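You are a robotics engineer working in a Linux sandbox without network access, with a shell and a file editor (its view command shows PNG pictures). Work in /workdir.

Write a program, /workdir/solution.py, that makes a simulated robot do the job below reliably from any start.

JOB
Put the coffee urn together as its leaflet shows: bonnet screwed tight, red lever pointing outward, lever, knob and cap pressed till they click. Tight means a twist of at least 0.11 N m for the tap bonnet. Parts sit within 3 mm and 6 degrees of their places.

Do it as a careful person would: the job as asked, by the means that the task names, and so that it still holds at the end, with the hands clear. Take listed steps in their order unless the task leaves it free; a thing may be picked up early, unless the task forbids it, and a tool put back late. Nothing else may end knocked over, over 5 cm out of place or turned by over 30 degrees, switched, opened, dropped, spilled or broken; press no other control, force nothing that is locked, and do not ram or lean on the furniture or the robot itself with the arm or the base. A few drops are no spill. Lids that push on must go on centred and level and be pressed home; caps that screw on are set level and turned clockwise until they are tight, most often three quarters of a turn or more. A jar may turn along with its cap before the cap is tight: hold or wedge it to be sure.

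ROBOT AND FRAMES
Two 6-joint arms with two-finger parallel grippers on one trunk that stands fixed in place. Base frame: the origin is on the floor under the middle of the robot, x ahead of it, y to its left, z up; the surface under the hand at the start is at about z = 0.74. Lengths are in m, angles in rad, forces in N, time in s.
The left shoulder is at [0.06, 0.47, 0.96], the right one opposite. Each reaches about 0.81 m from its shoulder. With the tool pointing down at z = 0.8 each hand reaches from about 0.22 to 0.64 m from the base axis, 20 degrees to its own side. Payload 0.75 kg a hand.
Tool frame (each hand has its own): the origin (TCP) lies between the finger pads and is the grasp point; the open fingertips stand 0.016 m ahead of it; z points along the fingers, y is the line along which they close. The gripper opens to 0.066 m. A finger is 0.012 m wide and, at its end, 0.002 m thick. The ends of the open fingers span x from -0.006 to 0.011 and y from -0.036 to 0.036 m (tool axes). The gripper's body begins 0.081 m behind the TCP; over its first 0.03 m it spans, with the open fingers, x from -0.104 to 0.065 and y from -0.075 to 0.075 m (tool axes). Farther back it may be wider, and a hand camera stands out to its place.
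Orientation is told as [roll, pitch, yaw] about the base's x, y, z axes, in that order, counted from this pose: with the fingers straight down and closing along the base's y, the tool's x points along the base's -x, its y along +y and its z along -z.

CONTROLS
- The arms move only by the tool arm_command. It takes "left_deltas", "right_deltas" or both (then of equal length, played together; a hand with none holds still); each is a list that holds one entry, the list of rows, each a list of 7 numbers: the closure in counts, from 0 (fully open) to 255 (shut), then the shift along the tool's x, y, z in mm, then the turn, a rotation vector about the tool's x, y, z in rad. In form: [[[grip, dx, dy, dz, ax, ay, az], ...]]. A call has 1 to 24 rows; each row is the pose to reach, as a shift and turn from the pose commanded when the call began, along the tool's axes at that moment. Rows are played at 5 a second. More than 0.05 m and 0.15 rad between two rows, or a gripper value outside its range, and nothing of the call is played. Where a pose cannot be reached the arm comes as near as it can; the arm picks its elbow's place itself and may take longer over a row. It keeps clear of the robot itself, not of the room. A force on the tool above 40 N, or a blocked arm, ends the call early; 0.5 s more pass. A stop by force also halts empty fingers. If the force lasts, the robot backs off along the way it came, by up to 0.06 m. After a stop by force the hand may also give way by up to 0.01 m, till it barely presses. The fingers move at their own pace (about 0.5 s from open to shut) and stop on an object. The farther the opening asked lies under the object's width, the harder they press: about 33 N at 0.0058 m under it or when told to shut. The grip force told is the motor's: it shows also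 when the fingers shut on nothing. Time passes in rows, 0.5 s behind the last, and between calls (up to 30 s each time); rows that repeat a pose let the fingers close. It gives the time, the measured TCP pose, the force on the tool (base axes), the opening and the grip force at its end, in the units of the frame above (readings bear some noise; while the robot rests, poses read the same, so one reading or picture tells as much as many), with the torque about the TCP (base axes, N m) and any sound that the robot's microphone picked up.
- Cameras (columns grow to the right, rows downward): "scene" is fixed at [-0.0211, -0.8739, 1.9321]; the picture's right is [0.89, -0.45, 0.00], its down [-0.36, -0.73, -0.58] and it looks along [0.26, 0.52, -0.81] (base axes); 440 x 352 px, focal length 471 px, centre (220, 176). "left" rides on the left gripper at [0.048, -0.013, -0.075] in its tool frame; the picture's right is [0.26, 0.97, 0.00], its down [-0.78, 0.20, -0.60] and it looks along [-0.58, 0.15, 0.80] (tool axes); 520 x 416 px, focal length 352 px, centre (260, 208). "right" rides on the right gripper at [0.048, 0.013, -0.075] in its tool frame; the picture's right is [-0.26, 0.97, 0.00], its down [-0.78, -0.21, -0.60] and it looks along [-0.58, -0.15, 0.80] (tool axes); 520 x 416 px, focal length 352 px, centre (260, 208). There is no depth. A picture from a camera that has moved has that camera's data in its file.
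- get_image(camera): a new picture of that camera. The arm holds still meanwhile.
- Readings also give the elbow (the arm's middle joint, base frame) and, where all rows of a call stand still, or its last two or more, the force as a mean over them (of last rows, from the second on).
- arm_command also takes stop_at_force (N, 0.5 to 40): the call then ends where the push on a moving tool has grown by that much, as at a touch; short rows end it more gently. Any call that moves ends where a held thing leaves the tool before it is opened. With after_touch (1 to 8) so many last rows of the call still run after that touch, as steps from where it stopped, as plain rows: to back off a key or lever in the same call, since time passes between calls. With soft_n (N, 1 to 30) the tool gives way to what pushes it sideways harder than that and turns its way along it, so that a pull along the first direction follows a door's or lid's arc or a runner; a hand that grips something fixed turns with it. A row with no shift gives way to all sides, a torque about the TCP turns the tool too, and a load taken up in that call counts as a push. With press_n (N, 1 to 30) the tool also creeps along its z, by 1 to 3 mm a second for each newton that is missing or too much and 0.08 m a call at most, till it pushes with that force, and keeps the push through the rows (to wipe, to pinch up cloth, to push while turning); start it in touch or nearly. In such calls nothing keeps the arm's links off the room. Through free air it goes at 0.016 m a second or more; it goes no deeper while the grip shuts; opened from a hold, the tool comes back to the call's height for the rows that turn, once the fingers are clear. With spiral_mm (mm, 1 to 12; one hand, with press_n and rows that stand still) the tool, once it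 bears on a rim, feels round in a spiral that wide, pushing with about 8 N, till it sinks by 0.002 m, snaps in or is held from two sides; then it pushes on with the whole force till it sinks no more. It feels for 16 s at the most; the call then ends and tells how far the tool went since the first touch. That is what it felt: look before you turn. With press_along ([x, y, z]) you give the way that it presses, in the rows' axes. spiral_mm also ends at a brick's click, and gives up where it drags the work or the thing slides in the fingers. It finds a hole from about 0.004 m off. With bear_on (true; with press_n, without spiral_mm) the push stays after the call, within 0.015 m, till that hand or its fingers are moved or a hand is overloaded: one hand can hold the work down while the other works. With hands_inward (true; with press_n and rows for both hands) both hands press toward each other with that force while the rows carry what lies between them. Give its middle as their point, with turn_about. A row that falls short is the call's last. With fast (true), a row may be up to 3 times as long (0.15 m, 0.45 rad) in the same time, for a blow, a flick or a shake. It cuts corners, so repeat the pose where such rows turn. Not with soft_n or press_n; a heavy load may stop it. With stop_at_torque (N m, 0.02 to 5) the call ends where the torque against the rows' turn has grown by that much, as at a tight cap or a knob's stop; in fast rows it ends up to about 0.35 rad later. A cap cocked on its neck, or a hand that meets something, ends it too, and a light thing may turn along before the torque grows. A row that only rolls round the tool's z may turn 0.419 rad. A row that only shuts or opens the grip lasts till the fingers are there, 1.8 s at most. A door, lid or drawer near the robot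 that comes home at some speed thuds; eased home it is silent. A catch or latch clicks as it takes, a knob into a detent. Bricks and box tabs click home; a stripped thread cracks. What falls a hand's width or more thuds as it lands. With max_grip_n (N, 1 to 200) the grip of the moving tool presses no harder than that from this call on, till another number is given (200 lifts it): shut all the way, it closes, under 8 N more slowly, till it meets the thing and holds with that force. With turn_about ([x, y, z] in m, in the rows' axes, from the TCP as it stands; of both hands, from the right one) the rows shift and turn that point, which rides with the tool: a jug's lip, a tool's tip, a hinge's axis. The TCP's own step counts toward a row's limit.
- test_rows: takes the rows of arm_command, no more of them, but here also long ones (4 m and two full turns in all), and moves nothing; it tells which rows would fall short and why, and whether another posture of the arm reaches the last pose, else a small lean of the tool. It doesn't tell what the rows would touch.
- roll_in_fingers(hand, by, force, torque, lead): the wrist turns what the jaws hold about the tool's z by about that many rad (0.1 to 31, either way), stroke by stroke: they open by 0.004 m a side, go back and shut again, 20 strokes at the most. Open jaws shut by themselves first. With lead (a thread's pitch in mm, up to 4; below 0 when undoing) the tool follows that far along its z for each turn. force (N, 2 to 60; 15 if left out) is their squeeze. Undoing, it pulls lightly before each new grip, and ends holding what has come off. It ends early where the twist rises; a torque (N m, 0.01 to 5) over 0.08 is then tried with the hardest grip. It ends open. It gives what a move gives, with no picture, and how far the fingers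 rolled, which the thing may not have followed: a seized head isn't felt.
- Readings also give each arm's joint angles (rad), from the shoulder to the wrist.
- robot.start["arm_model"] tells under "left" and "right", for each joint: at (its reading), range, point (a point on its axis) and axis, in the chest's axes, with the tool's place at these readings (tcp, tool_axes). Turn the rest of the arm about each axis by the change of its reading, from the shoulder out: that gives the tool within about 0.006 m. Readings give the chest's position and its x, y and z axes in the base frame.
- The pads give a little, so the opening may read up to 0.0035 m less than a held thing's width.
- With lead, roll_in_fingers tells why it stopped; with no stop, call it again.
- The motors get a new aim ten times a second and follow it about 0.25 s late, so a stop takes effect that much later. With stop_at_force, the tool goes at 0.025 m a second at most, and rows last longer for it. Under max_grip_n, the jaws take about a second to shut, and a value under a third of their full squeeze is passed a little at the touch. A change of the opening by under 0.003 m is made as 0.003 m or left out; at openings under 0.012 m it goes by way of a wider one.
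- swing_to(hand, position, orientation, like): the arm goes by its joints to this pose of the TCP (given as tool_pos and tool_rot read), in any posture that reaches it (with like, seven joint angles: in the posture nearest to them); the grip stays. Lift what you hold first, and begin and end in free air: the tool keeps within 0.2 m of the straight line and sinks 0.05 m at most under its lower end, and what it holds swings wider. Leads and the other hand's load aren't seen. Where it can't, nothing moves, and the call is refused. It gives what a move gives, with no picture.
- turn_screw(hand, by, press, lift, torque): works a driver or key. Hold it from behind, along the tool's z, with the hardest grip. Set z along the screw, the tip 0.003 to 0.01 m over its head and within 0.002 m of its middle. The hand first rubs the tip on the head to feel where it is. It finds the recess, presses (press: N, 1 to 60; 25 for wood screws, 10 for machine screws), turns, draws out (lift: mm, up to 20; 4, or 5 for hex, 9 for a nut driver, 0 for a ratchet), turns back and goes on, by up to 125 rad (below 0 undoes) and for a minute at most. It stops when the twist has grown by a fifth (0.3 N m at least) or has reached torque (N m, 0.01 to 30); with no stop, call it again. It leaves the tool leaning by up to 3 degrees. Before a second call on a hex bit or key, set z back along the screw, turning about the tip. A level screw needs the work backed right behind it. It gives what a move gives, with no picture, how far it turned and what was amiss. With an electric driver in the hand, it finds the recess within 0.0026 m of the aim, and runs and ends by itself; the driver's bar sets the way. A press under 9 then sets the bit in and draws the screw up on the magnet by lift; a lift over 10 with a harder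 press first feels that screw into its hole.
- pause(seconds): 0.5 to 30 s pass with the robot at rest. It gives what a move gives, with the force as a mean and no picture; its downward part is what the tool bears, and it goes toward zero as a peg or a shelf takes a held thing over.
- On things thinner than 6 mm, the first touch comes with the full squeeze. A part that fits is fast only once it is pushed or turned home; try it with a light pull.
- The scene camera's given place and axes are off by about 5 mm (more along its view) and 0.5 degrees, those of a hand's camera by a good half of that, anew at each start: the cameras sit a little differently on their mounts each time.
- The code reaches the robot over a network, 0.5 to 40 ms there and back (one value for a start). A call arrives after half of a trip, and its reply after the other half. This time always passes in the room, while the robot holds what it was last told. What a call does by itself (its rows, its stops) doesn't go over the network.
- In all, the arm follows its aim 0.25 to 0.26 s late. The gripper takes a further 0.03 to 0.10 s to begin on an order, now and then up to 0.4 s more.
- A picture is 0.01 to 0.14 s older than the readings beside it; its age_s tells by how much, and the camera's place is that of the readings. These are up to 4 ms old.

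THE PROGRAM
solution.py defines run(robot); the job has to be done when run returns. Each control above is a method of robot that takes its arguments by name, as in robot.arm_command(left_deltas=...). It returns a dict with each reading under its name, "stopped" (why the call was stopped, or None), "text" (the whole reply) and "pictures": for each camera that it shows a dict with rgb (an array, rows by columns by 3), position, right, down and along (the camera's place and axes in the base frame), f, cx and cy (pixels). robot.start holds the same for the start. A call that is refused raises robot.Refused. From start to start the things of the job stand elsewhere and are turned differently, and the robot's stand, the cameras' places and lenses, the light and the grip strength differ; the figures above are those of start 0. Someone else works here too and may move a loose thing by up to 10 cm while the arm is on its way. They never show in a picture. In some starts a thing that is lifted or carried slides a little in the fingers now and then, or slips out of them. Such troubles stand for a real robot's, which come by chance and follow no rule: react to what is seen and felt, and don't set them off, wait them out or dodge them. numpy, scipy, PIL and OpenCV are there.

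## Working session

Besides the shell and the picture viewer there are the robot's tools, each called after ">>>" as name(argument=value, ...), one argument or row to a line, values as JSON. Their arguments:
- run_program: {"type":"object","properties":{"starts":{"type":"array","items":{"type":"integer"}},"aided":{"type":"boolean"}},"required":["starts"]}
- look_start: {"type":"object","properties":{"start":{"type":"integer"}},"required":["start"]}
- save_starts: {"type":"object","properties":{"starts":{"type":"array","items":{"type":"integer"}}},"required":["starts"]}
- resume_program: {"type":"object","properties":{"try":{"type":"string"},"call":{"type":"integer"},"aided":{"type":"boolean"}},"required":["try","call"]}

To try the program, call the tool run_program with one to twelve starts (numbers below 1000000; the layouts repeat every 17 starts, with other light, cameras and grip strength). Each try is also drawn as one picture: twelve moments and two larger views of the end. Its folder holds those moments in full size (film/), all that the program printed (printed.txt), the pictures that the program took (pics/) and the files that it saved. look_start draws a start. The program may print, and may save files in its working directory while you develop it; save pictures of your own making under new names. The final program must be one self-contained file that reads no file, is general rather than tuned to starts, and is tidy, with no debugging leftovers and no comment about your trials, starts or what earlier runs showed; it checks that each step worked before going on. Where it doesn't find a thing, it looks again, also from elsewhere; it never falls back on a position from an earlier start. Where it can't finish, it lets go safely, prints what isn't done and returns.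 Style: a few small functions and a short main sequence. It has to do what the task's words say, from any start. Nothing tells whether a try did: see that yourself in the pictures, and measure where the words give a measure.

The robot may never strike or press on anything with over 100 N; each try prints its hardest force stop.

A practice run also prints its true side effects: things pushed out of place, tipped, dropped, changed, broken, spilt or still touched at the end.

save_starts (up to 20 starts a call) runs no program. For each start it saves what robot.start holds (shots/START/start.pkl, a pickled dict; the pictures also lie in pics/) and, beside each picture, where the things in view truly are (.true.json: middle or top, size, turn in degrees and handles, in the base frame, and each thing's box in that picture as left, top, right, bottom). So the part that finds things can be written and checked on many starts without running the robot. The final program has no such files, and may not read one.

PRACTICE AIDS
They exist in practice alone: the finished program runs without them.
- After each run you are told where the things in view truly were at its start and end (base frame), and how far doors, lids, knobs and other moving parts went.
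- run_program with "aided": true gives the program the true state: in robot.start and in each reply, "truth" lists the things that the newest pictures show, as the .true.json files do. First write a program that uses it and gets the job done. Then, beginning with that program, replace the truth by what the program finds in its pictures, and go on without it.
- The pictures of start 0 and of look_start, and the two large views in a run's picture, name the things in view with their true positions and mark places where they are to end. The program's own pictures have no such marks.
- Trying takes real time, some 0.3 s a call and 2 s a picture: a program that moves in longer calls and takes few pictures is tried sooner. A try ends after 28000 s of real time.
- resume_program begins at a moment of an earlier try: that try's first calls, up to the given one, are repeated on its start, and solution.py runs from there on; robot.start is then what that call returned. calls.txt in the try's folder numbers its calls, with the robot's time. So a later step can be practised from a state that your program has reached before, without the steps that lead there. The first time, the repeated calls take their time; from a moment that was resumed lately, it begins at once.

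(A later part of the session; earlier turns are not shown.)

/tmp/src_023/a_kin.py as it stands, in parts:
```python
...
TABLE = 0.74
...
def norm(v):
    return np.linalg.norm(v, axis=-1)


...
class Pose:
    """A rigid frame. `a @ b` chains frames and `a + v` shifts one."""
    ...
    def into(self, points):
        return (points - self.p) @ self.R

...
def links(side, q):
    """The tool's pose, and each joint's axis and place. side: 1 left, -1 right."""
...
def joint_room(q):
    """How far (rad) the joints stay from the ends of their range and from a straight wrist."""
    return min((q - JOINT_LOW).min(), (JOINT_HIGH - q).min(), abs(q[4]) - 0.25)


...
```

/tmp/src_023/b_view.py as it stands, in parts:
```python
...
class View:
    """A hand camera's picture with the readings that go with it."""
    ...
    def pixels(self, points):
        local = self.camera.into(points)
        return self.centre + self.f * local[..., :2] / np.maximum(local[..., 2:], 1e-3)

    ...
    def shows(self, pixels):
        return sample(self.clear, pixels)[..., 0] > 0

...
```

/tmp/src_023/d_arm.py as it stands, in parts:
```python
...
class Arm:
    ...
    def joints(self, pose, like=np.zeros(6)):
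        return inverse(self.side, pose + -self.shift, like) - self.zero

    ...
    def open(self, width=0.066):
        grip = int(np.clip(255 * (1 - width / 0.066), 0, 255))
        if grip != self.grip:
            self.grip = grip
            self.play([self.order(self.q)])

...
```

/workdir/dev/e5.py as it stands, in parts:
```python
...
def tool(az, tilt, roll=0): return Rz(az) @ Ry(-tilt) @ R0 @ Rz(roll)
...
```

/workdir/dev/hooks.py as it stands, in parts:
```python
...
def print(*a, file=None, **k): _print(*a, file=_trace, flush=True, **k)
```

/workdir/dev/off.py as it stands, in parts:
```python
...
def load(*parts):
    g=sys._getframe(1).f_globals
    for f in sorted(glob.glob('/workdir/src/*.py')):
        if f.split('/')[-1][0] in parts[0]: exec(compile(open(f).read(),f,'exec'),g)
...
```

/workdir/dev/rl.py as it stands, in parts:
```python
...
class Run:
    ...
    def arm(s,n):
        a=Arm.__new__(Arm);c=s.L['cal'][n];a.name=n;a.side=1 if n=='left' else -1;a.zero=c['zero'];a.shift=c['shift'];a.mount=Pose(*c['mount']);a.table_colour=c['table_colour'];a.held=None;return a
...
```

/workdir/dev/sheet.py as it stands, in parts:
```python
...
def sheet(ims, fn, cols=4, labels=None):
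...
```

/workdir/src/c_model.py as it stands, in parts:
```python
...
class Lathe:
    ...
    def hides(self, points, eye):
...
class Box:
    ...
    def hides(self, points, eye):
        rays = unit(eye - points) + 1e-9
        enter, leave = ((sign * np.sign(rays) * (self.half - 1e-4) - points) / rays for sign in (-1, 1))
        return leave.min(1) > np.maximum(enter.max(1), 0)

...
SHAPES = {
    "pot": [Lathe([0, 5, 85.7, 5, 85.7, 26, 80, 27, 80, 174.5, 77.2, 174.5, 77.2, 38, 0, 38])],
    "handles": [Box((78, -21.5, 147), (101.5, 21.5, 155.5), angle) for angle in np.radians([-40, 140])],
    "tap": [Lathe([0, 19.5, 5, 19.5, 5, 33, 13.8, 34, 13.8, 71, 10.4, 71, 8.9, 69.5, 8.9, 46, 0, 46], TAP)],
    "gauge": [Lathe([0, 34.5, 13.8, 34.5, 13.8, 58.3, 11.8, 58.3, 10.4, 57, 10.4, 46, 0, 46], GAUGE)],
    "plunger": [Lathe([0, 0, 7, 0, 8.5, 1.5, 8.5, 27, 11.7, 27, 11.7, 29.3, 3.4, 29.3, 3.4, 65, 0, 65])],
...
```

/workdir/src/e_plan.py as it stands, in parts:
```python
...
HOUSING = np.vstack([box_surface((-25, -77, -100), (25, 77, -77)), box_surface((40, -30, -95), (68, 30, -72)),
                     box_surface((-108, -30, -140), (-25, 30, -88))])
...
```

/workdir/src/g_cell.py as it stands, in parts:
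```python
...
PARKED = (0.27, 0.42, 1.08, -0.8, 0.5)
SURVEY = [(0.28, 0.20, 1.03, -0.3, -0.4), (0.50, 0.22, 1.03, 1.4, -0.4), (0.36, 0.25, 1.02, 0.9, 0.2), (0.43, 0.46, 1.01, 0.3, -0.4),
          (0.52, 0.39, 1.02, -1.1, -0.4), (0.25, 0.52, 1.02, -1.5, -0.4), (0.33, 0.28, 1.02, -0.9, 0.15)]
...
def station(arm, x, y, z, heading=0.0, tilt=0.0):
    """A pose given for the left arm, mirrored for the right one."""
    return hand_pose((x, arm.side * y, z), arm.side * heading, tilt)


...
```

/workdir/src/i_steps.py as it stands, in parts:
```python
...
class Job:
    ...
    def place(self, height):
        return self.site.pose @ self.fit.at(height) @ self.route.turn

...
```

```bash
cd /workdir; for s in 100 101 102; do echo "#### $s"; grep -v "  fit" runs/024_start$s/trace.txt | grep -vE "^  (expect|jump|push)|^ lowered|^  File|^    " | cut -c1-170; done
```

```text
#### 100
STOCK t30/61 08:22:28 missing [] []
== lever t30/61 08:22:28
 route right c2.0 tilt 0 [377.0  -5.0 742.0]
 grip w16.6 g32.4
  MOVED lever v15->v16 [16.0 19.0 -6.0] to [ 330.0 -162.0  748.0] tilt 15
STOCK t160/193 08:25:29 missing [] []
 EXAM lever v31 q0.57 lean 12/15 at [ 330.0 -162.0  749.0] err [-0.0  0.0  1.0] tv31
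== cap t226/193 08:27:00
 route right c2.2 tilt 20 [360.0  -0.0 740.0]
 grip w18.9 g32.9
STOCK t334/366 08:30:24 missing [] ["cap off 463 fallen False {'name': 'gauge cap', 'centre': [0.317, 0.018, 0.75], 'size': [0.02, 0.02, 0.017], 'yaw': 108.0, 'tilt': 87,
 EXAM cap v50 q0.29 lean 84/87 at [ 454.0 -436.0  757.0] err [ 137.0 -454.0    7.0] tv50
 route right c6.1 tilt 110 [314.0  54.0 750.0]
cap the cap is not where it was
STOCK t472/505 08:33:44 missing [] ["cap off 471 fallen False {'name': 'gauge cap', 'centre': [0.317, 0.018, 0.75], 'size': [0.02, 0.02, 0.017], 'yaw': 108.0, 'tilt': 87,
 EXAM cap v67 q0.33 lean 91/87 at [ 465.0 -439.0  752.0] err [ 148.0 -457.0    2.0] tv67
cap there is no way to take the cap
STOCK t609/643 08:38:38 missing [] ["cap off 464 fallen False {'name': 'gauge cap', 'centre': [0.317, 0.018, 0.75], 'size': [0.02, 0.02, 0.017], 'yaw': 108.0, 'tilt': 87,
 EXAM cap v83 q0.29 lean 92/87 at [ 453.0 -439.0  754.0] err [ 136.0 -457.0    4.0] tv83
cap there is no way to take the cap
== lever t678/643 08:40:12
 route right c2.0 tilt -10 [378.0  -4.0 742.0]
 grip w16.6 g32.9
  MOVED lever v85->v86 [22.0  0.0  0.0] to [ 352.0 -162.0  748.0] tilt 90
STOCK t788/820 08:43:31 missing [] ["lever off 2 fallen False {'name': 'tap lever', 'centre': [0.352, -0.162, 0.748], 'size': [0.018, 0.051, 0.02], 'yaw': 153.0, 'tilt': 
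  MOVED plunger v100->v101 [ 4.0 -6.0  1.0] to [ 357.0 -220.0  778.0] tilt 13
 EXAM lever v101 q0.51 lean 89/90 at [ 351.0 -162.0  751.0] err [-1.0  0.0  3.0] tv101
 route right c6.7 tilt 50 [316.0 -40.0 740.0]
  MOVED plunger v101->v102 [-4.0  6.0 -1.0] to [ 353.0 -214.0  777.0] tilt 0
  TEXT 888.4 None ['right hand out of reach, approached as far as the arm can: row 2 (row 2: joint 2 at its end (1 is at the shoulder); short by 0.003 m and 0.017 rad)']
 grip w50.0 g18.1
  hold err [-1.8 -0.9  2.5] lean 1/4 w49.6
 EXAM lever v106 q0.55 lean 13/15 at [300.0 -36.0 748.0] err [-1.0  1.0 -0.0] tv106
== bonnet t927/820 08:46:41
 route right c2.3 tilt 40 None
 grip w36.6 g18.5
STOCK t1031/1063 08:50:41 missing ['lever'] ["bonnet off 70 fallen True {'name': 'tap bonnet', 'centre': [0.375, 0.005, 0.896], 'size': [0.038, 0.038, 0.034], 'yaw': 42.0
 EXAM bonnet v126 q0.58 lean 179/60 at [432.0 -35.0 758.0] err [  57.0  -40.0 -138.0] tv109
 route left c8.2 tilt 140 [308.0  72.0 758.0]
 grip w36.3 g18.4
  hold err [-0.1  1.0  1.7] lean 89/89 w36.3
 EXAM bonnet v132 q0.67 lean 91/90 at [323.0  59.0 758.0] err [ 1.0 -1.0 -1.0] tv132
 route right c4.1 tilt 50 [360.0   0.0 740.0]
 grip w35.9 g18.0
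  hold err [ 1.8  0.3 -0.0] lean 1/0 w35.9
 EXAM bonnet v137 q0.68 lean 2/0 at [358.0   0.0 757.0] err [ 0.0 -1.0  0.0] tv137
== lever t1238/1246 08:54:12
Traceback (most recent call last):
KeyError: 'lever'
END t1238/1246 08:54:12
#### 101
STOCK t30/61 08:22:51 missing [] []
== lever t30/61 08:22:51
 route right c0.4 tilt 0 None
 grip w17.2 g33.4
  MOVED lever v15->v16 [18.0 -6.0  1.0] to [ 329.0 -293.0  755.0] tilt 2
STOCK t161/195 08:25:53 missing [] []
 EXAM lever v31 q0.64 lean 3/2 at [ 330.0 -293.0  755.0] err [ 1.0  0.0 -0.0] tv31
== cap t231/195 08:27:24
 route right c0.4 tilt 10 None
 grip w18.7 g32.6
STOCK t327/359 08:30:18 missing [] ["cap off 3 fallen False {'name': 'gauge cap', 'centre': [0.356, 0.001, 0.75], 'size': [0.02, 0.02, 0.017], 'yaw': 143.0, 'tilt': 87, '
 EXAM cap v51 q0.48 lean 89/87 at [353.0  -0.0 751.0] err [-3.0 -1.0  1.0] tv51
 route left c3.8 tilt -40 [ 280.0 -100.0  740.0]
cap the left arm has no clear way
STOCK t461/494 08:33:14 missing [] ["cap off 440 fallen False {'name': 'gauge cap', 'centre': [0.356, 0.001, 0.75], 'size': [0.02, 0.02, 0.017], 'yaw': 143.0, 'tilt': 87,
 EXAM cap v68 q0.24 lean 93/87 at [ 385.0 -431.0  753.0] err [  29.0 -432.0    3.0] tv68
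cap the cap was not found
STOCK t574/609 08:36:23 missing [] ["cap off 420 fallen False {'name': 'gauge cap', 'centre': [0.356, 0.001, 0.75], 'size': [0.02, 0.02, 0.017], 'yaw': 143.0, 'tilt': 87,
cap no camera gets near enough
== lever t574/609 08:36:23
 route right c0.4 tilt 10 None
 grip w17.2 g33.4
  MOVED lever v84->v85 [-22.0 -27.0  -3.0] to [ 307.0 -320.0  752.0] tilt 15
STOCK t702/734 08:39:26 missing [] ["cap off 433 fallen False {'name': 'gauge cap', 'centre': [0.356, 0.001, 0.75], 'size': [0.02, 0.02, 0.017], 'yaw': 143.0, 'tilt': 87,
 EXAM lever v100 q0.61 lean 14/15 at [ 307.0 -319.0  751.0] err [ 0.0  1.0 -1.0] tv100
== bonnet t769/734 08:40:33
 route right c0.7 tilt 20 None
 grip w37.1 g18.9
STOCK t868/899 08:43:37 missing [] ["bonnet off 396 fallen True {'name': 'tap bonnet', 'centre': [0.374, -0.066, 0.897], 'size': [0.038, 0.038, 0.034], 'yaw': 105.0, 'til
 EXAM bonnet v119 q0.29 lean 84/62 at [ 198.0 -418.0  762.0] err [-176.0 -352.0 -135.0] tv103
 route right c6.1 tilt -100 [280.0 -83.0 758.0]
bonnet the bonnet is not where it was
STOCK t1017/1051 08:47:37 missing [] ["bonnet off 67 fallen False {'name': 'tap bonnet', 'centre': [0.374, -0.066, 0.897], 'size': [0.038, 0.038, 0.034], 'yaw': 105.0, 't
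 EXAM bonnet v137 q0.60 lean 179/62 at [312.0 -43.0 757.0] err [ -62.0   23.0 -140.0] tv103
 route right c7.8 tilt 140 [ 280.0 -117.0  758.0]
 grip w37.1 g19.3
  hold err [ 1.6  1.6 -0.2] lean 90/90 w37.1
 EXAM bonnet v143 q0.67 lean 91/90 at [276.0 -99.0 758.0] err [-0.0  1.0 -1.0] tv143
 route right c3.8 tilt 50 [340.0 -60.0 740.0]
 grip w35.9 g17.8
  hold err [ 0.8  0.0 -0.5] lean 0/1 w35.9
 EXAM bonnet v148 q0.63 lean 1/0 at [340.0 -59.0 757.0] err [-1.0  0.0 -0.0] tv148
== lever t1228/1051 08:51:44
 route right c1.8 tilt 0 None
 grip w17.2 g33.3
  MOVED lever v150->v151 [16.0 42.0  0.0] to [ 323.0 -278.0  752.0] tilt 18
STOCK t1302/1334 08:54:14 missing [] ["cap off 434 fallen False {'name': 'gauge cap', 'centre': [0.356, 0.001, 0.75], 'size': [0.02, 0.02, 0.017], 'yaw': 143.0, 'tilt': 8
 EXAM lever v166 q0.59 lean 14/18 at [ 322.0 -278.0  754.0] err [-1.0  0.0  2.0] tv166
== knob t1370/1334 08:55:07
 route left c1.3 tilt 50 None
 grip w34.3 g32.9
  MOVED knob v168->v169 [ -71.0 -318.0    4.0] to [300.0 107.0 758.0] tilt 90
  MOVED cap v168->v169 [34.0  4.0  0.0] to [390.0   5.0 750.0] tilt 87
STOCK t1464/1496 08:57:17 missing [] ["cap off 6 fallen False {'name': 'gauge cap', 'centre': [0.39, 0.005, 0.75], 'size': [0.02, 0.02, 0.017], 'yaw': -150.0, 'tilt': 87,
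 EXAM knob v184 q0.31 lean 91/90 at [297.0 105.0 757.0] err [-3.0 -2.0 -1.0] tv184
 route left c4.9 tilt 60 [300.0   3.0 742.0]
 grip w34.3 g32.8
  hold err [-3.4 -3.2  1.5] lean 9/8 w34.3
 EXAM knob v189 q0.36 lean 1/0 at [305.0   5.0 753.0] err [-1.0  0.0 -1.0] tv189
END t1602/1593 08:59:29
#### 102
STOCK t30/61 08:22:38 missing [] []
== lever t30/61 08:22:38
 route right c2.1 tilt 0 [318.0 -62.0 742.0]
 grip w16.5 g32.9
  MOVED lever v15->v16 [  8.0 -42.0  -2.0] to [ 282.0 -280.0  752.0] tilt 90
STOCK t166/200 08:26:51 missing [] []
 EXAM lever v31 q0.59 lean 89/90 at [ 280.0 -280.0  754.0] err [-2.0  0.0  2.0] tv31
 route right c9.4 tilt 90 [ 336.0 -170.0  749.0]
 grip w50.3 g18.2
  hold err [-1.9  2.5  2.5] lean 92/91 w50.3
 EXAM lever v36 q0.51 lean 91/90 at [ 321.0 -159.0  750.0] err [-1.0  2.0  2.0] tv36
 route right c6.2 tilt 50 [ 371.0 -111.0  740.0]
 grip w50.0 g18.4
  hold err [-2.0  1.8  3.1] lean 1/4 w50.0
 EXAM lever v42 q0.56 lean 13/15 at [358.0 -99.0 750.0] err [-2.0  2.0  2.0] tv42
== cap t368/200 08:31:38
 route right c0.8 tilt 0 None
 grip w18.6 g32.3
  TEXT 418.8 None ['heard: thud']
STOCK t458/491 08:35:31 missing [] ["cap off 748 fallen False {'name': 'gauge cap', 'centre': [0.048, 0.176, 0.056], 'size': [0.02, 0.02, 0.017], 'yaw': 89.0, 'tilt': 87,
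 EXAM cap v61 q0.23 lean 177/87 at [ 518.0 -396.0  750.0] err [ 470.0 -572.0  694.0] tv61
cap the cap was not found
STOCK t572/604 08:39:03 missing [] ["cap off 748 fallen False {'name': 'gauge cap', 'centre': [0.048, 0.176, 0.056], 'size': [0.02, 0.02, 0.017], 'yaw': 89.0, 'tilt': 87,
 EXAM cap v77 q0.23 lean 91/87 at [ 518.0 -403.0  754.0] err [ 470.0 -579.0  698.0] tv77
cap the cap was not found
STOCK t685/719 08:41:49 missing [] ["cap off 750 fallen False {'name': 'gauge cap', 'centre': [0.048, 0.176, 0.056], 'size': [0.02, 0.02, 0.017], 'yaw': 89.0, 'tilt': 87,
 EXAM cap v93 q0.26 lean 177/87 at [ 519.0 -396.0  750.0] err [ 471.0 -572.0  694.0] tv93
cap the cap was not found
== lever t756/719 08:42:31
 route right c0.5 tilt 10 None
 grip w16.9 g33.3
  MOVED lever v96->v97 [-5.0 23.0  2.0] to [355.0 -78.0 750.0] tilt 180
STOCK t835/866 08:45:11 missing [] ["lever off 4 fallen False {'name': 'tap lever', 'centre': [0.355, -0.078, 0.75], 'size': [0.018, 0.051, 0.02], 'yaw': 172.0, 'tilt': 1
 EXAM lever v112 q0.57 lean 177/180 at [352.0 -75.0 750.0] err [-3.0  3.0 -0.0] tv112
 route left c15.5 tilt -140 [284.0 -50.0 752.0]
 grip w50.2 g18.8
  hold err [-0.7  0.5  3.1] lean 101/101 w50.2
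 EXAM lever v118 q0.47 lean 90/90 at [297.0 -58.0 750.0] err [-3.0  1.0  2.0] tv118
 route right c6.5 tilt -40 [271.0  11.0 740.0]
 grip w50.0 g17.6
  TEXT 1050.0 stopped in row 9 (right hand): the held thing left the tool; the commanded pose is now the measured one ['stopped in row 9 (right hand): the held thing left
lever the lever slipped out of the fingers
  MOVED lever v120->v121 [-18.0 -26.0   2.0] to [282.0 -85.0 750.0] tilt 180
STOCK t1094/1126 08:54:21 missing [] ["lever off 5 fallen False {'name': 'tap lever', 'centre': [0.282, -0.085, 0.75], 'size': [0.018, 0.051, 0.02], 'yaw': 151.0, 'tilt':
 EXAM lever v136 q0.60 lean 177/180 at [279.0 -83.0 752.0] err [-3.0  2.0  2.0] tv136
 route right c14.4 tilt -130 [284.0 -70.0 749.0]
 grip w50.2 g18.7
  hold err [-3.6  1.5  4.5] lean 91/87 w50.2
 EXAM lever v141 q0.53 lean 89/90 at [300.0 -59.0 751.0] err [-4.0  2.0  3.0] tv141
 route left c6.7 tilt 50 [271.0 -11.0 740.0]
 grip w50.2 g18.2
  hold err [0.3 1.9 3.4] lean 1/4 w50.0
  TEXT 1331.0 None ["left hand out of reach, approached as far as the arm can: row 3 (row 3: the arm would meet the robot's body; short by 0.006 m and 0.0 rad)"]
 EXAM lever v146 q0.62 lean 10/15 at [256.0   0.0 750.0] err [0.0 0.0 2.0] tv146
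== bonnet t1279/1331 09:00:19
 route right c0.8 tilt 20 None
 grip w36.7 g19.3
STOCK t1431/1465 09:03:51 missing [] ["bonnet off 293 fallen False {'name': 'tap bonnet', 'centre': [0.303, 0.0, 0.757], 'size': [0.038, 0.038, 0.034], 'yaw': 76.0, 'tilt
 EXAM bonnet v165 q0.26 lean 86/180 at [ 402.0 -261.0  761.0] err [  99.0 -261.0    4.0] tv165
bonnet the bonnet was not found
STOCK t1543/1576 09:06:42 missing [] ["lever off 12 fallen False {'name': 'tap lever', 'centre': [0.256, 0.0, 0.748], 'size': [0.018, 0.051, 0.02], 'yaw': -139.0, 'tilt':
 EXAM bonnet v181 q0.25 lean 86/180 at [ 402.0 -261.0  762.0] err [  99.0 -261.0    5.0] tv181
bonnet the bonnet was not found
STOCK t1654/1686 09:09:15 missing ['lever'] ["bonnet off 283 fallen False {'name': 'tap bonnet', 'centre': [0.303, 0.0, 0.757], 'size': [0.038, 0.038, 0.034], 'yaw': 76.0
 EXAM bonnet v197 q0.23 lean 87/180 at [ 402.0 -261.0  762.0] err [  99.0 -261.0    5.0] tv197
bonnet the bonnet was not found
== lever t1721/1686 09:09:51
Traceback (most recent call last):
KeyError: 'lever'
END t1721/1686 09:09:51
```

```bash
cd /workdir; for s in 103 104 105; do echo "#### $s"; grep -v "  fit" runs/024_start$s/trace.txt | grep -vE "^  (expect|jump|push|hold)|^ lowered|^  File|^    |^ grip" | sed -E "s/\{'name': '[a-z ]*', 'centre'://; s/'size'.*'tilt'//" | cut -c1-130; done; cat dev/rl.py dev/t17.py
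```

```text
#### 103
STOCK t30/61 08:22:14 missing [] []
== lever t30/61 08:22:14
 route right c0.5 tilt 10 None
  MOVED lever v15->v16 [14.0 22.0  2.0] to [ 298.0 -221.0  756.0] tilt 87
STOCK t170/204 08:25:00 missing [] ["lever off 6 fallen False  [0.298, -0.221, 0.756], : 87, 'foot_top_z': [0.738, 0.774], 'view':
 EXAM lever v31 q0.46 lean 88/87 at [ 296.0 -218.0  753.0] err [-2.0  3.0 -3.0] tv31
 route right c10.5 tilt -90 [304.0  18.0 749.0]
 EXAM lever v36 q0.55 lean 90/90 at [306.0  -1.0 750.0] err [-1.0 -1.0  2.0] tv36
 route right c7.3 tilt 50 [329.0 -49.0 740.0]
 EXAM lever v41 q0.58 lean 13/15 at [344.0 -63.0 750.0] err [-5.0  2.0  2.0] tv41
== cap t387/347 08:31:17
 route right c0.4 tilt 10 None
STOCK t490/522 08:35:34 missing [] ["cap off 468 fallen False  [0.358, -0.015, 0.748], : 0, 'foot_top_z': [0.744, 0.76], 'view': 5
 EXAM cap v60 q0.31 lean 93/180 at [ 320.0 -486.0  751.0] err [ -38.0 -471.0    3.0] tv60
cap there is no way to take the cap
STOCK t626/659 08:39:48 missing ['lever'] ["cap off 473 fallen False  [0.358, -0.015, 0.748], : 0, 'foot_top_z': [0.744, 0.76], 'v
 EXAM cap v76 q0.32 lean 87/180 at [ 318.0 -485.0  752.0] err [ -40.0 -470.0    4.0] tv76
 route right c6.6 tilt 60 None
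cap the fingers missed the cap
STOCK t766/800 08:42:53 missing [] ["cap off 469 fallen False  [0.358, -0.015, 0.748], : 0, 'foot_top_z': [0.744, 0.76], 'view': 8
 EXAM cap v94 q0.33 lean 92/180 at [ 317.0 -486.0  751.0] err [ -41.0 -471.0    3.0] tv94
cap there is no way to take the cap
== lever t832/800 08:44:07
 route right c0.6 tilt 10 None
  MOVED lever v97->v98 [-24.0  37.0   0.0] to [325.0 -28.0 748.0] tilt 15
STOCK t926/958 08:47:40 missing ['lever'] ["cap off 468 fallen False  [0.358, -0.015, 0.748], : 0, 'foot_top_z': [0.744, 0.76], 'v
lever the lever was not found
STOCK t1020/1052 08:50:30 missing ['lever'] ["cap off 470 fallen False  [0.358, -0.015, 0.748], : 0, 'foot_top_z': [0.744, 0.76], 
lever the lever was not found
STOCK t1117/1151 08:52:19 missing [] ["cap off 470 fallen False  [0.358, -0.015, 0.748], : 0, 'foot_top_z': [0.744, 0.76], 'view':
 EXAM lever v141 q0.58 lean 13/15 at [319.0 -26.0 750.0] err [-6.0  2.0  2.0] tv141
== bonnet t1185/1151 08:53:02
 route right c0.7 tilt 20 None
STOCK t1276/1308 08:55:58 missing ['lever'] ["bonnet off 6 fallen False  [0.386, -0.14, 0.757], : 0, 'foot_top_z': [0.744, 0.76], 
 EXAM bonnet v160 q0.55 lean 179/180 at [ 380.0 -138.0  759.0] err [-6.0  2.0  2.0] tv160
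 route right c7.5 tilt 140 [ 308.0 -108.0  758.0]
 EXAM bonnet v166 q0.65 lean 90/90 at [ 317.0 -122.0  761.0] err [-5.0  2.0  2.0] tv166
 route right c3.4 tilt 50 [280.0 -60.0 740.0]
 EXAM bonnet v171 q0.63 lean 1/0 at [281.0 -57.0 759.0] err [-6.0  2.0  2.0] tv171
== lever t1480/1308 08:59:24
Traceback (most recent call last):
KeyError: 'lever'
END t1480/1308 08:59:24
#### 104
STOCK t30/61 08:22:33 missing [] []
== lever t30/61 08:22:33
 route right c0.8 tilt 0 None
STOCK t165/199 08:24:46 missing [] ["lever off 4 fallen False  [0.26, -0.289, 0.752], : 90, 'foot_top_z': [0.742, 0.762], 'view': 
 EXAM lever v31 q0.55 lean 88/90 at [ 260.0 -288.0  753.0] err [0.0 1.0 1.0] tv31
 route right c10.5 tilt -90 [264.0 -82.0 749.0]
  TEXT 298.2 None ["right hand out of reach, approached as far as the arm can: row 15 (row 15: the arm would meet the robot's body
 EXAM lever v37 q0.43 lean 91/90 at [260.0 -98.0 749.0] err [-0.0  3.0  1.0] tv37
 route right c7.5 tilt 60 [ 250.0 -113.0  742.0]
  TEXT 379.6 None ["right hand out of reach, approached as far as the arm can: row 3 (row 3: the arm would meet the robot's body; 
 EXAM lever v42 q0.59 lean 12/15 at [264.0 -97.0 749.0] err [-0.0  2.0  1.0] tv42
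== cap t382/199 08:30:58
 route right c0.4 tilt 0 None
STOCK t470/503 08:34:41 missing [] ["cap off 4 fallen False  [0.225, -0.096, 0.75], : 90, 'foot_top_z': [0.736, 0.764], 'view': 59
 EXAM cap v61 q0.32 lean 88/90 at [224.0 -93.0 751.0] err [-1.0  3.0  1.0] tv61
 route left c9.7 tilt 120 [ 314.0 -114.0  750.0]
  TEXT 582.9 None ["left hand out of reach, approached as far as the arm can: row 3 (row 3: the arm would meet the robot's body; s
  TEXT 586.6 None ["left hand out of reach, approached as far as the arm can: row 1 (row 1: the arm would meet the robot's body; s
  TEXT 587.3 None ["left hand out of reach, approached as far as the arm can: row 1 (row 1: the arm would meet the robot's body; s
  TEXT 588.0 None ["left hand out of reach, approached as far as the arm can: row 1 (row 1: the arm would meet the robot's body; s
  TEXT 588.8 None ["left hand out of reach, approached as far as the arm can: row 1 (row 1: the arm would meet the robot's body; s
 EXAM cap v68 q0.33 lean 91/87 at [ 315.0 -114.0  749.0] err [-6.0  4.0 -1.0] tv68
 route right c6.2 tilt -50 None
== lever t698/629 08:39:33
 route left c1.1 tilt 10 None
  MOVED lever v74->v75 [  47.0 -118.0   10.0] to [ 312.0 -218.0  758.0] tilt 160
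STOCK t787/819 08:41:48 missing [] ["lever off 4 fallen False  [0.312, -0.218, 0.758], : 87, 'foot_top_z': [0.736, 0.763], 'view':
 EXAM lever v90 q0.45 lean 168/160 at [ 314.0 -215.0  755.0] err [ 2.0  3.0 -3.0] tv90
 route right c21.0 tilt -170 [271.0 -89.0 760.0]
  TEXT 913.5 None ["right hand out of reach, approached as far as the arm can: row 15 (row 15: the arm would meet the robot's body
lever the right arm did not get where it should
STOCK t955/988 08:47:18 missing [] ["lever off 1 fallen False  [0.261, -0.103, 0.75], : 87, 'foot_top_z': [0.736, 0.763], 'view': 
  TEXT 1023.3 None ["right hand out of reach, approached as far as the arm can: row 21 (row 21: the arm would meet the robot's bod
 EXAM lever v110 q0.56 lean 179/180 at [ 261.0 -100.0  752.0] err [-0.0  3.0  2.0] tv110
 route right c16.5 tilt -130 [ 325.0 -122.0  755.0]
 EXAM lever v115 q0.46 lean 90/90 at [ 315.0 -137.0  750.0] err [0.0 2.0 2.0] tv115
 route right c8.6 tilt 60 [ 250.0 -113.0  742.0]
  TEXT 1171.9 None ["right hand out of reach, approached as far as the arm can: row 2 (row 2: the arm would meet the robot's body;
 EXAM lever v120 q0.59 lean 12/15 at [263.0 -98.0 749.0] err [-0.0  3.0  1.0] tv120
== bonnet t1174/988 08:52:32
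 route right c0.7 tilt 20 None
STOCK t1273/1305 08:55:13 missing [] ["lever off 23 fallen False  [0.263, -0.101, 0.748], : 87, 'foot_top_z': [0.736, 0.763], 'vie
 EXAM bonnet v139 q0.57 lean 179/71 at [283.0 -70.0 759.0] err [   6.0  -62.0 -155.0] tv123
 route right c13.7 tilt 140 [320.0 -77.0 758.0]
  MOVED lever v123->v140 [ -5.0 -21.0   0.0] to [ 258.0 -122.0  748.0] tilt 15
bonnet the bonnet is not where it was
  MOVED bonnet v140->v141 [-11.0  35.0   0.0] to [256.0  16.0 757.0] tilt 180
STOCK t1422/1454 08:58:37 missing [] ["cap off 3 fallen False  [0.261, -0.182, 0.75], : 87, 'foot_top_z': [0.736, 0.763], 'view': 
  TEXT 1492.0 None ["left hand out of reach, approached as far as the arm can: row 3 (row 3: the arm would meet the robot's body; 
 EXAM bonnet v157 q0.61 lean 179/180 at [255.0  14.0 758.0] err [-1.0 -2.0  1.0] tv157
 route left c12.0 tilt -130 [308.0  90.0 768.0]
 EXAM bonnet v163 q0.58 lean 91/90 at [312.0  91.0 759.0] err [ 0.0 -3.0  0.0] tv163
 route left c7.4 tilt 60 None
== lever t1422/1633 09:02:04
 route right c0.9 tilt 0 None
  MOVED lever v168->v169 [-17.0   4.0   2.0] to [ 241.0 -118.0  750.0] tilt 180
STOCK t1698/1733 09:04:14 missing [] ["lever off 4 fallen False  [0.241, -0.118, 0.75], : 87, 'foot_top_z': [0.736, 0.763], 'view'
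 EXAM lever v184 q0.56 lean 178/180 at [ 240.0 -115.0  750.0] err [-1.0  3.0  0.0] tv184
 route right c26.7 tilt -160 [ 249.0 -111.0  760.0]
  TEXT 1805.8 None ["right hand out of reach, approached as far as the arm can: row 1 (row 1: the arm would meet the robot's body;
  TEXT 1806.5 None ["right hand out of reach, approached as far as the arm can: row 1 (row 1: the arm would meet the robot's body;
  TEXT 1807.2 None ["right hand out of reach, approached as far as the arm can: row 1 (row 1: the arm would meet the robot's body;
  TEXT 1807.9 None ["right hand out of reach, approached as far as the arm can: row 1 (row 1: the arm would meet the robot's body;
lever the fingers missed the lever
  MOVED lever v187->v188 [17.0  7.0  0.0] to [ 258.0 -111.0  750.0] tilt 180
STOCK t1854/1886 09:07:21 missing [] ["lever off 3 fallen False  [0.258, -0.111, 0.75], : 87, 'foot_top_z': [0.736, 0.763], 'view'
  TEXT 1919.9 None ["right hand out of reach, approached as far as the arm can: row 21 (row 21: the arm would meet the robot's bod
 EXAM lever v203 q0.55 lean 179/180 at [ 257.0 -108.0  750.0] err [-1.0  3.0 -0.0] tv203
 route right c18.0 tilt -140 [ 338.0 -135.0  755.0]
 EXAM lever v209 q0.49 lean 88/90 at [ 323.0 -144.0  751.0] err [-1.0  2.0  3.0] tv209
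 route right c8.0 tilt -50 [336.0 -62.0 742.0]
 EXAM lever v214 q0.43 lean 3/15 at [321.0 -62.0 750.0] err [3.0 3.0 2.0] tv214
== knob t2085/1886 09:11:22
 route left c0.5 tilt 20 None
STOCK t2179/2211 09:13:45 missing ['lever'] ["cap off 3 fallen False  [0.261, -0.182, 0.75], : 180, 'foot_top_z': [0.74, 0.769], '
 EXAM knob v233 q0.35 lean 178/180 at [662.0 145.0 754.0] err [409.0 182.0   0.0] tv233
knob there is no way to take the knob
STOCK t2321/2354 09:17:00 missing [] ["cap off 6 fallen False  [0.261, -0.182, 0.75], : 180, 'foot_top_z': [0.74, 0.769], 'view': 
 EXAM knob v249 q0.34 lean 88/180 at [677.0 138.0 761.0] err [424.0 175.0   7.0] tv249
knob there is no way to take the knob
STOCK t2463/2496 09:20:15 missing [] ["lever off 13 fallen False  [0.318, -0.065, 0.748], : 180, 'foot_top_z': [0.74, 0.769], 'vie
 EXAM knob v265 q0.37 lean 89/180 at [679.0 138.0 763.0] err [426.0 175.0   9.0] tv265
knob there is no way to take the knob
END t2463/2535 09:21:20
#### 105
STOCK t30/62 08:23:10 missing [] ["urn off 9 fallen False  [0.518, -0.118, 0.827], : 0, 'foot_top_z': [0.744, 0.866], 'view': 13}"
== lever t30/62 08:23:10
 route right c1.8 tilt -20 [297.0 -35.0 742.0]
  MOVED basket v15->v16 [6.0 1.0 0.0] to [ 506.0 -369.0  768.0] tilt 0
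  MOVED plunger v15->v16 [7.0 3.0 0.0] to [ 397.0 -332.0  777.0] tilt 0
  MOVED spring v14->v16 [4.0 6.0 0.0] to [ 294.0 -440.0  752.0] tilt 0
  MOVED seal v15->v16 [6.0 4.0 0.0] to [ 373.0 -388.0  757.0] tilt 0
  MOVED lever v15->v16 [10.0  7.0  1.0] to [ 264.0 -313.0  754.0] tilt 0
STOCK t160/195 08:26:18 missing [] ["tube off 11 fallen False  [0.458, -0.498, 0.805], : 0, 'foot_top_z': [0.744, 0.866], 'view': 
 EXAM lever v31 q0.59 lean 3/0 at [ 268.0 -313.0  755.0] err [4.0 0.0 1.0] tv31
== cap t230/195 08:27:36
 route right c0.4 tilt 20 None
STOCK t332/365 08:30:10 missing [] ["cap off 6 fallen False  [0.271, -0.123, 0.75], : 87, 'foot_top_z': [0.736, 0.763], 'view': 48
 EXAM cap v50 q0.45 lean 87/87 at [ 277.0 -122.0  748.0] err [ 6.0  1.0 -2.0] tv50
 route right c3.1 tilt 50 [320.0 -80.0 740.0]
 EXAM cap v55 q0.48 lean 1/0 at [321.0 -80.0 747.0] err [ 6.0  0.0 -1.0] tv55
== lever t447/365 08:31:37
 route right c2.0 tilt -10 [297.0 -34.0 742.0]
  MOVED lever v57->v58 [-23.0 -26.0  -2.0] to [ 241.0 -339.0  752.0] tilt 27
STOCK t517/550 08:34:29 missing [] []
 EXAM lever v73 q0.58 lean 24/27 at [ 246.0 -338.0  753.0] err [5.0 1.0 1.0] tv73
== bonnet t587/550 08:36:01
 route right c0.7 tilt 20 None
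  MOVED bonnet v75->v76 [ 25.0 416.0   0.0] to [ 333.0 -171.0  757.0] tilt 180
STOCK t693/727 08:39:18 missing [] ["urn off 9 fallen False  [0.518, -0.118, 0.827], : 180, 'foot_top_z': [0.74, 0.774], 'view': 8
 EXAM bonnet v91 q0.60 lean 179/180 at [ 338.0 -172.0  756.0] err [ 5.0 -1.0 -1.0] tv91
 route right c7.5 tilt 140 [ 320.0 -157.0  758.0]
 EXAM bonnet v96 q0.67 lean 91/90 at [ 310.0 -139.0  757.0] err [ 5.0  1.0 -2.0] tv96
 route right c3.3 tilt 50 [ 320.0 -140.0  740.0]
 EXAM bonnet v101 q0.67 lean 2/0 at [ 325.0 -133.0  755.0] err [ 5.0  0.0 -2.0] tv101
== lever t896/727 08:43:31
 route right c2.1 tilt -20 [337.0 -15.0 742.0]
  MOVED lever v103->v104 [-24.0   2.0  -2.0] to [ 217.0 -337.0  750.0] tilt 180
STOCK t966/998 08:45:52 missing [] ["urn off 9 fallen False  [0.518, -0.118, 0.827], : 0, 'foot_top_z': [0.74, 0.915], 'view': 117
  TEXT 1033.5 None ["right hand out of reach, approached as far as the arm can: row 24 (row 24: the arm would meet the robot's bod
  TEXT 1034.3 None ["right hand out of reach, approached as far as the arm can: row 1 (row 1: the arm would meet the robot's body;
 EXAM lever v119 q0.28 lean 177/180 at [ 221.0 -337.0  751.0] err [4.0 0.0 1.0] tv119
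 route right c18.0 tilt 150 [325.0 -38.0 755.0]
 EXAM lever v124 q0.57 lean 90/90 at [320.0 -20.0 746.0] err [ 7.0  1.0 -2.0] tv124
 route right c10.5 tilt 90 [ 264.0 -198.0  749.0]
 EXAM lever v129 q0.60 lean 90/90 at [ 261.0 -178.0  747.0] err [ 6.0  1.0 -1.0] tv129
 route right c7.8 tilt 60 [378.0   4.0 742.0]
 EXAM lever v136 q0.59 lean 7/15 at [379.0  23.0 749.0] err [ 2.0 -1.0  1.0] tv136
== knob t1244/1252 08:54:11
 route left c2.3 tilt 50 None
  MOVED knob v138->v139 [ -71.0 -323.0   -4.0] to [274.0 -43.0 754.0] tilt 180
STOCK t1352/1385 08:56:48 missing [] ["knob off 446 fallen False  [0.274, -0.043, 0.754], : 180, 'foot_top_z': [0.74, 0.769], 'vie
 EXAM knob v154 q0.29 lean 92/180 at [598.0 247.0 755.0] err [324.0 290.0   1.0] tv154
knob there is no way to take the knob
STOCK t1493/1527 09:00:16 missing ['lever'] ["knob off 466 fallen False  [0.274, -0.043, 0.754], : 0, 'foot_top_z': [0.744, 0.866]
 EXAM knob v170 q0.36 lean 95/180 at [593.0 286.0 760.0] err [319.0 329.0   6.0] tv170
 route left c7.6 tilt 110 [350.0  10.0 758.0]
knob the knob is not where it was
STOCK t1644/1678 09:03:19 missing [] ["knob off 468 fallen False  [0.274, -0.043, 0.754], : 180, 'foot_top_z': [0.74, 0.769], 'vie
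 EXAM knob v187 q0.30 lean 87/180 at [600.0 276.0 756.0] err [326.0 319.0   2.0] tv187
 route left c8.4 tilt -90 [330.0  10.0 758.0]
knob the fingers missed the knob
END t1644/1758 09:04:53
from off import *
load('defg')
class Run:
    def __init__(s,name):
        s.dir=sorted(glob.glob(f'/workdir/runs/{name}*'))[-1];s.L=pickle.load(open(s.dir+'/log.pkl','rb'));s.cache={}
    def arm(s,n):
        a=Arm.__new__(Arm);c=s.L['cal'][n];a.name=n;a.side=1 if n=='left' else -1;a.zero=c['zero'];a.shift=c['shift'];a.mount=Pose(*c['mount']);a.table_colour=c['table_colour'];a.held=None;return a
    def view(s,i):
        if i not in s.cache:
            d=s.L['views'][i];a=s.arm(d['arm']);a.q=d['q'];a.width=d['width']
            v=View(a,dict(d,rgb=cv2.imdecode(d['jpg'],1)));v.truth={NAMES.get(t['name'],t['name']):t for t in d['truth'] or []};v.index=i;s.cache[i]=v
        return s.cache[i]
    def body(s,d):
        b=Body(d['name'],Pose(*d['pose']),{k:Pose(*v) for k,v in d['pieces'].items()});b.covariance=d['cov'];return b
    def fit(s,i):
        f=s.L['fits'][i];return s.view(f['view']),s.body(f['before']),s.body(f['after']),[s.body(o) for o in f['others']],f
    def show(s,i,size=390,which='after',full=False):
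        v,b0,b1,o,f=s.fit(i);b=b1 if which=='after' else b0
        if full or 'urn' in b.pieces: im=cv2.resize(overlay(v,[b],o),(size,size*4//5),interpolation=cv2.INTER_AREA)
        else:
            P=b.edges(v,o)[0];P=P if len(P) else b.pose.p[None];c=(P.max(0)+P.min(0))/2;im=overlay(v,[b],o,c,max(.018,.6*norm(P.max(0)-P.min(0))),size)
        return im,f"{i} {f['tag'][-8:]} {list(b.pieces)[-1]} {f['quality']:.2f}"
    def raw(s,i,size=390): return cv2.resize(gam(s.view(i).rgb)[::-1,::-1],(size,size*4//5),interpolation=cv2.INTER_AREA),f'v{i}'
if __name__=='__main__':
    r=Run(sys.argv[1]);A=sys.argv[2:];size=520 if len(A)<=3 else 390 if len(A)<=8 else 310
    o=[r.raw(int(a[1:]),size) if a[0]=='v' else r.show(int(a[1:]),size,full=True) if a[0]=='F' else r.show(int(a[1:]),size,'before') if a[0]=='b' else r.show(int(a),size) for a in A]
    sheet([x[0] for x in o],'/workdir/view/a.png',min(len(A),1560//size),[x[1] for x in o])
from off import *
load('defg')
def found(s):
    import os
    fn=f'/tmp/found{s}.pkl';out,T=cached(s);T={NAMES.get(k,k):t for k,t in T.items()}
    cell=Cell.__new__(Cell);cell.pieces={p:Pose() for p in("pot","handles","tap","gauge")}
    if not os.path.exists(fn):
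        find_things(cell,{n:out[n][1] for n in out},[Body(n+' tray',out[n][2]) for n in out])
        pickle.dump({n:(b.pose.p,b.pose.R) for n,b in cell.bodies.items()},open(fn,'wb'))
    cell.bodies={n:Body(n,Pose(*v),cell.pieces if n=='urn' else None) for n,v in pickle.load(open(fn,'rb')).items()}
    return cell,out,T
if __name__=='__main__':
  for s in map(int,sys.argv[1:]):
    t0=time.time();cell,out,T=found(s);res=[]
    for name in MARKS:
        if name not in cell.bodies: res.append(name+' MISSING');continue
        b=cell.bodies[name];c=b.pose.out(UP*SHAPES[name][0].top/2+[.016*(name=='lever'),0,0]);e=(c-T[name]['centre'])*1e3
        res.append(f"{name[:3]} {norm(e[:2]):.0f},{e[2]:.0f}"+(f" l{np.degrees(b.pose.lean):.0f}/{T[name]['tilt']}" if b.pose.lean>.02 or T[name]['tilt']>1 else '')+(f" y{np.degrees(wrap(b.pose.yaw-true_pose(T[name]).yaw)):.0f}" if name=='lever' else ''))
    print(s%17,'|'.join(res),f'{time.time()-t0:.0f}s',flush=True)
```

```bash
cd /workdir/dev; cat > t32.py <<'E'
# survey coverage map
from rl import *
r=Run('024_start103');ims=[]
G=np.mgrid[.8:.15:-.005,.75:-.75:-.005].transpose(1,2,0);P=np.dstack([G,np.full(G.shape[:2],TABLE+.008)])
def cover(stations,off):
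    out=np.zeros(G.shape[:2]+(3,))
    for k,n in enumerate(('right','left')):
        a=r.arm(n);a.width=.066
        for x,y,z,h,t in stations:
            a.q=a.joints(station(a,x,y,z,h+off,t));v=View(a,dict(rgb=np.zeros((416,520,3),np.uint8),f=352,cx=260,cy=208))
            d=norm(P-v.camera.p);out[...,k]+=v.shows(v.pixels(P))*np.minimum(1,(.33/d)**2)
    im=np.clip(out/3*255,0,255).astype(np.uint8)
    for x in (.2,.3,.4,.5,.6,.7): im[int(round((.8-x)/.005))]//=2;im[int(round((.8-x)/.005)),:,2]=160
    for y in np.arange(-.6,.7,.2): im[:,int(round((.75-y)/.005)),2]=160
    return cv2.resize(im,None,fx=2,fy=2,interpolation=0)
if __name__=='__main__':
    extra=eval(sys.argv[1]) if len(sys.argv)>1 else []
    a=r.arm('left')
    for s in extra: print(s,[round(joint_room(a.joints(station(a,*s[:3],s[3]+o,s[4]))),2) for o in(-.25,0,.25)],a.joints(station(a,*s)).round(2))
    sheet([cover(SURVEY,0),cover(SURVEY,.23),cover(extra,0),cover(SURVEY+extra,-.19)],'/workdir/view/a.png',2,['0','.23','extra','all'])
E
python3 t32.py "[(0.26,0.12,1.03,-1.2,0.0),(0.30,0.10,1.02,0.4,-0.3)]"
```

```text
(0.26, 0.12, 1.03, -1.2, 0.0) [np.float64(0.63), np.float64(0.63), np.float64(0.63)] [ 1.1  0.1  1.5 -0.0  1.5 -0.1]
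(0.3, 0.1, 1.02, 0.4, -0.3) [np.float64(0.43), np.float64(0.52), np.float64(0.61)] [0.9 0.3 1.3 0.3 1.6 1.3]
```

View /workdir/view/a.png

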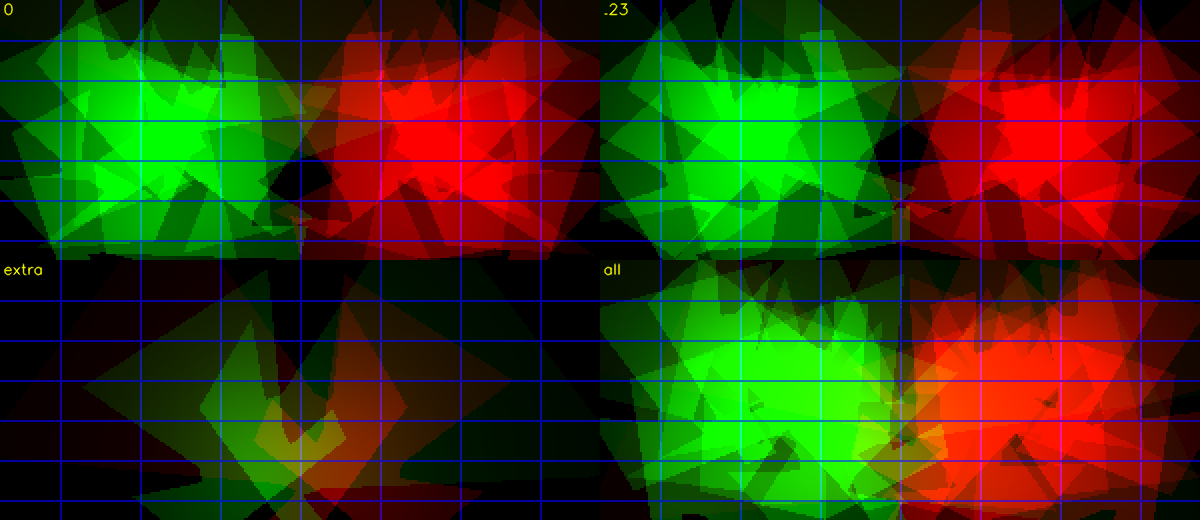

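```bash
cd /workdir/dev; cat > t33.py <<'E'
# greedy choice of further survey stations
from rl import *
r=Run('024_start103');a=r.arm('right');a.width=.066
G=np.mgrid[.2:.74:.015,-.7:.05:.015].reshape(2,-1).T;P=np.c_[G,np.full(len(G),TABLE+.008)]
urns=[Pose((.49,-.07,TABLE)),Pose((.57,0,TABLE)),Pose((.45,.03,TABLE))];pot=SHAPES['pot'][0]
W=np.exp(-(P[:,1]/.2)**2)*np.exp(-((P[:,0]-.38)/.25)**2)+.1
pic=dict(rgb=np.zeros((416,520,3),np.uint8),f=352,cx=260,cy=208);a.q=a.joints(station(a,*PARKED));v=View(a,pic)
def cov(s):
    out=[]
    for off,u in zip((0,.23,-.19),urns):
        v.q=a.joints(station(a,*s[:3],s[3]+off,s[4]));v.place()
        if joint_room(v.q)<.15 or v.q[4]<.5: return None
        d=norm(P-v.camera.p);out.append(v.shows(v.pixels(P))*np.minimum(1.3,(.33/d)**2)*~pot.hides(u.into(P),u.into(v.camera.p)))
    return np.array(out)
base=sum(c for c in map(cov,SURVEY) if c is not None);print([cov(s) is None for s in SURVEY])
C={s:cov(s) for s in itertools.product((.26,.32,.38,.44,.5,.56),(-.02,.04,.1,.16,.22),(1.03,),np.arange(-2,2.1,.4).round(1).tolist(),(-.5,-.3,0,.2))}
C={s:c for s,c in C.items() if c is not None}
val=lambda c:((1-np.exp(-c/1.2))*W).sum()/W.sum()/3
print(val(base))
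for k in range(4):
    s=max(C,key=lambda s:val(base+C[s]));base=base+C[s];print(s,val(base),a.joints(station(a,*s)).round(2))
print([a.joints(station(a,*s)).round(1).tolist() for s in SURVEY+[PARKED]])
E
python3 t33.py
```

```text
[False, False, False, False, True, False, False]
0.4728145514028584
(0.32, 0.04, 1.03, 1.2, -0.3) 0.5765970540792419 [0.9 0.4 1.2 0.3 1.4 2.1]
(0.38, 0.16, 1.03, -2.0, -0.5) 0.6395307399953253 [ 0.9  0.5  1.1 -0.4  1.8 -1.1]
(0.5, 0.1, 1.03, 1.6, -0.5) 0.6801083952314305 [0.5 0.6 0.9 0.5 1.4 2.1]
(0.26, -0.02, 1.03, 0.4, 0) 0.7118636500489686 [1.1 0.7 0.6 0.1 1.8 1.6]
[[0.7, 0.2, 1.5, 0.3, 1.8, 0.5], [0.3, 0.5, 1.1, 0.5, 1.5, 1.7], [0.7, 0.1, 1.7, -0.1, 1.4, 1.6], [-0.1, 0.3, 1.4, 0.2, 1.8, 0.2], [0.3, 0.6, 0.9, -0.2, 1.9, -0.9], [0.1, -0.5, 2.3, -0.3, 1.5, -1.4], [0.5, -0.2, 1.9, 0.1, 1.2, -0.4], [-0.2, -0.7, 2.2, 0.5, 1.4, -1.0]]
```

```bash
cd /workdir/dev; cat > t34.py <<'E'
# where the robot's own guard stopped rows
from rl import *
import re
np.set_printoptions(precision=0,suppress=True,linewidth=200)
for d in sorted(glob.glob('/workdir/runs/02[0-9]*')):
    try: L=pickle.load(open(d+'/log.pkl','rb'))
    except Exception: continue
    last=-99
    for m in L['moves']:
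        t=[e for e in m['extra'] if "robot's body" in e or 'other arm' in e or 'meet' in e]
        if t and m['t']>last+5:
            side=1 if m['arm']=='left' else -1;tool,_,pl=links(side,m['q'])
            H=tool.out(HOUSING);k=(H[:,0]).argmin()
            print(d[-11:],m['arm'][0],f"t{m['t']:.0f}",'q',m['q']*57.3,'tcp',tool.p*1000,'wrist',pl[3]*1000,'elbow',pl[2]*1000,'housing xmin',H[k]*1000,re.search(r'would meet ([^;]*)',t[0])[1])
        if t: last=m['t']
E
python3 t34.py
```

```text
022_start75 r t454 q [ 41. -15. 151.  -2.  42. -91.] tcp [ 207. -345.  847.] wrist [ 201. -346. 1047.] elbow [  46. -482. 1265.] housing xmin [ 106. -288.  984.] the robot's body
022_start75 r t807 q [ 75.  17. 110.  -3.  53.  -1.] tcp [166. -99. 850.] wrist [ 158.  -98. 1050.] elbow [  97. -330. 1230.] housing xmin [  82. -107.  947.] the robot's body
022_start75 r t926 q [ 69.  17. 111.  -3.  51. -66.] tcp [ 205. -115.  842.] wrist [ 197. -115. 1042.] elbow [ 113. -334. 1229.] housing xmin [101. -62. 978.] the robot's body
022_start75 r t1276 q [ 68.  16. 114.  -3.  50. -67.] tcp [ 204. -126.  843.] wrist [ 196. -126. 1043.] elbow [ 111. -342. 1233.] housing xmin [ 98. -75. 979.] the robot's body
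022_start75 r t1415 q [ 69.  17. 111.  -3.  51. -66.] tcp [ 204. -115.  844.] wrist [ 196. -114. 1044.] elbow [ 112. -334. 1229.] housing xmin [ 99. -62. 980.] the robot's body
023_start70 r t133 q [ 40.  15. 142. -20.  61. -13.] tcp [ 207. -425.  806.] wrist [ 253. -305.  959.] elbow [ 163. -383. 1235.] housing xmin [ 146. -369.  882.] the robot's body
24_start102 l t1331 q [70. 37. 81.  1. 64.  8.] tcp [225.  13. 825.] wrist [ 230.    8. 1024.] elbow [ 138.  257. 1165.] housing xmin [147.  -4. 903.] the robot's body
24_start104 r t298 q [ 66.  21. 110.  -1.  48. -14.] tcp [ 224. -115.  818.] wrist [ 221. -115. 1018.] elbow [ 128. -320. 1217.] housing xmin [ 143. -128.  917.] the robot's body
24_start104 r t380 q [ 64.  22. 110.   1.  50. -16.] tcp [ 223. -122.  817.] wrist [ 228. -119. 1017.] elbow [ 132. -321. 1217.] housing xmin [ 145. -132.  897.] the robot's body
24_start104 l t583 q [ 66.  34.  93.  44.  35. -53.] tcp [206. -56. 832.] wrist [244.  51. 996.] elbow [ 147.  271. 1175.] housing xmin [143.   7. 899.] the robot's body
24_start104 r t914 q [ 64.  21. 110.   1.  48. -22.] tcp [ 227. -116.  820.] wrist [ 228. -120. 1019.] elbow [ 131. -322. 1218.] housing xmin [ 149. -137.  896.] the robot's body
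24_start104 r t1023 q [ 65.  20. 112.  -1.  48. -11.] tcp [ 225. -125.  821.] wrist [ 222. -125. 1020.] elbow [ 127. -327. 1222.] housing xmin [ 143. -132.  920.] the robot's body
24_start104 r t1172 q [ 64.  22. 110.   2.  50. -18.] tcp [ 223. -122.  816.] wrist [ 231. -120. 1015.] elbow [ 133. -320. 1216.] housing xmin [ 146. -133.  896.] the robot's body
24_start104 l t1492 q [71. 31. 90. -2. 58. 12.] tcp [216.  30. 834.] wrist [ 209.   31. 1033.] elbow [ 126.  276. 1187.] housing xmin [134.  15. 931.] the robot's body
24_start104 r t1806 q [ 57.  22. 125.  38.  18. -74.] tcp [ 238. -122.  774.] wrist [ 239. -193.  961.] elbow [ 152. -328. 1215.] housing xmin [ 159. -133.  853.] the robot's body
24_start104 r t1920 q [ 65.  20. 112.  -1.  48.   4.] tcp [ 224. -125.  819.] wrist [ 222. -124. 1019.] elbow [ 128. -325. 1220.] housing xmin [ 143. -110.  918.] the robot's body
24_start105 r t1034 q [ 53.  -6. 147.  -5.  40.  50.] tcp [ 197. -306.  830.] wrist [ 190. -297. 1029.] elbow [  78. -446. 1264.] housing xmin [ 122. -280.  921.] the robot's body
```

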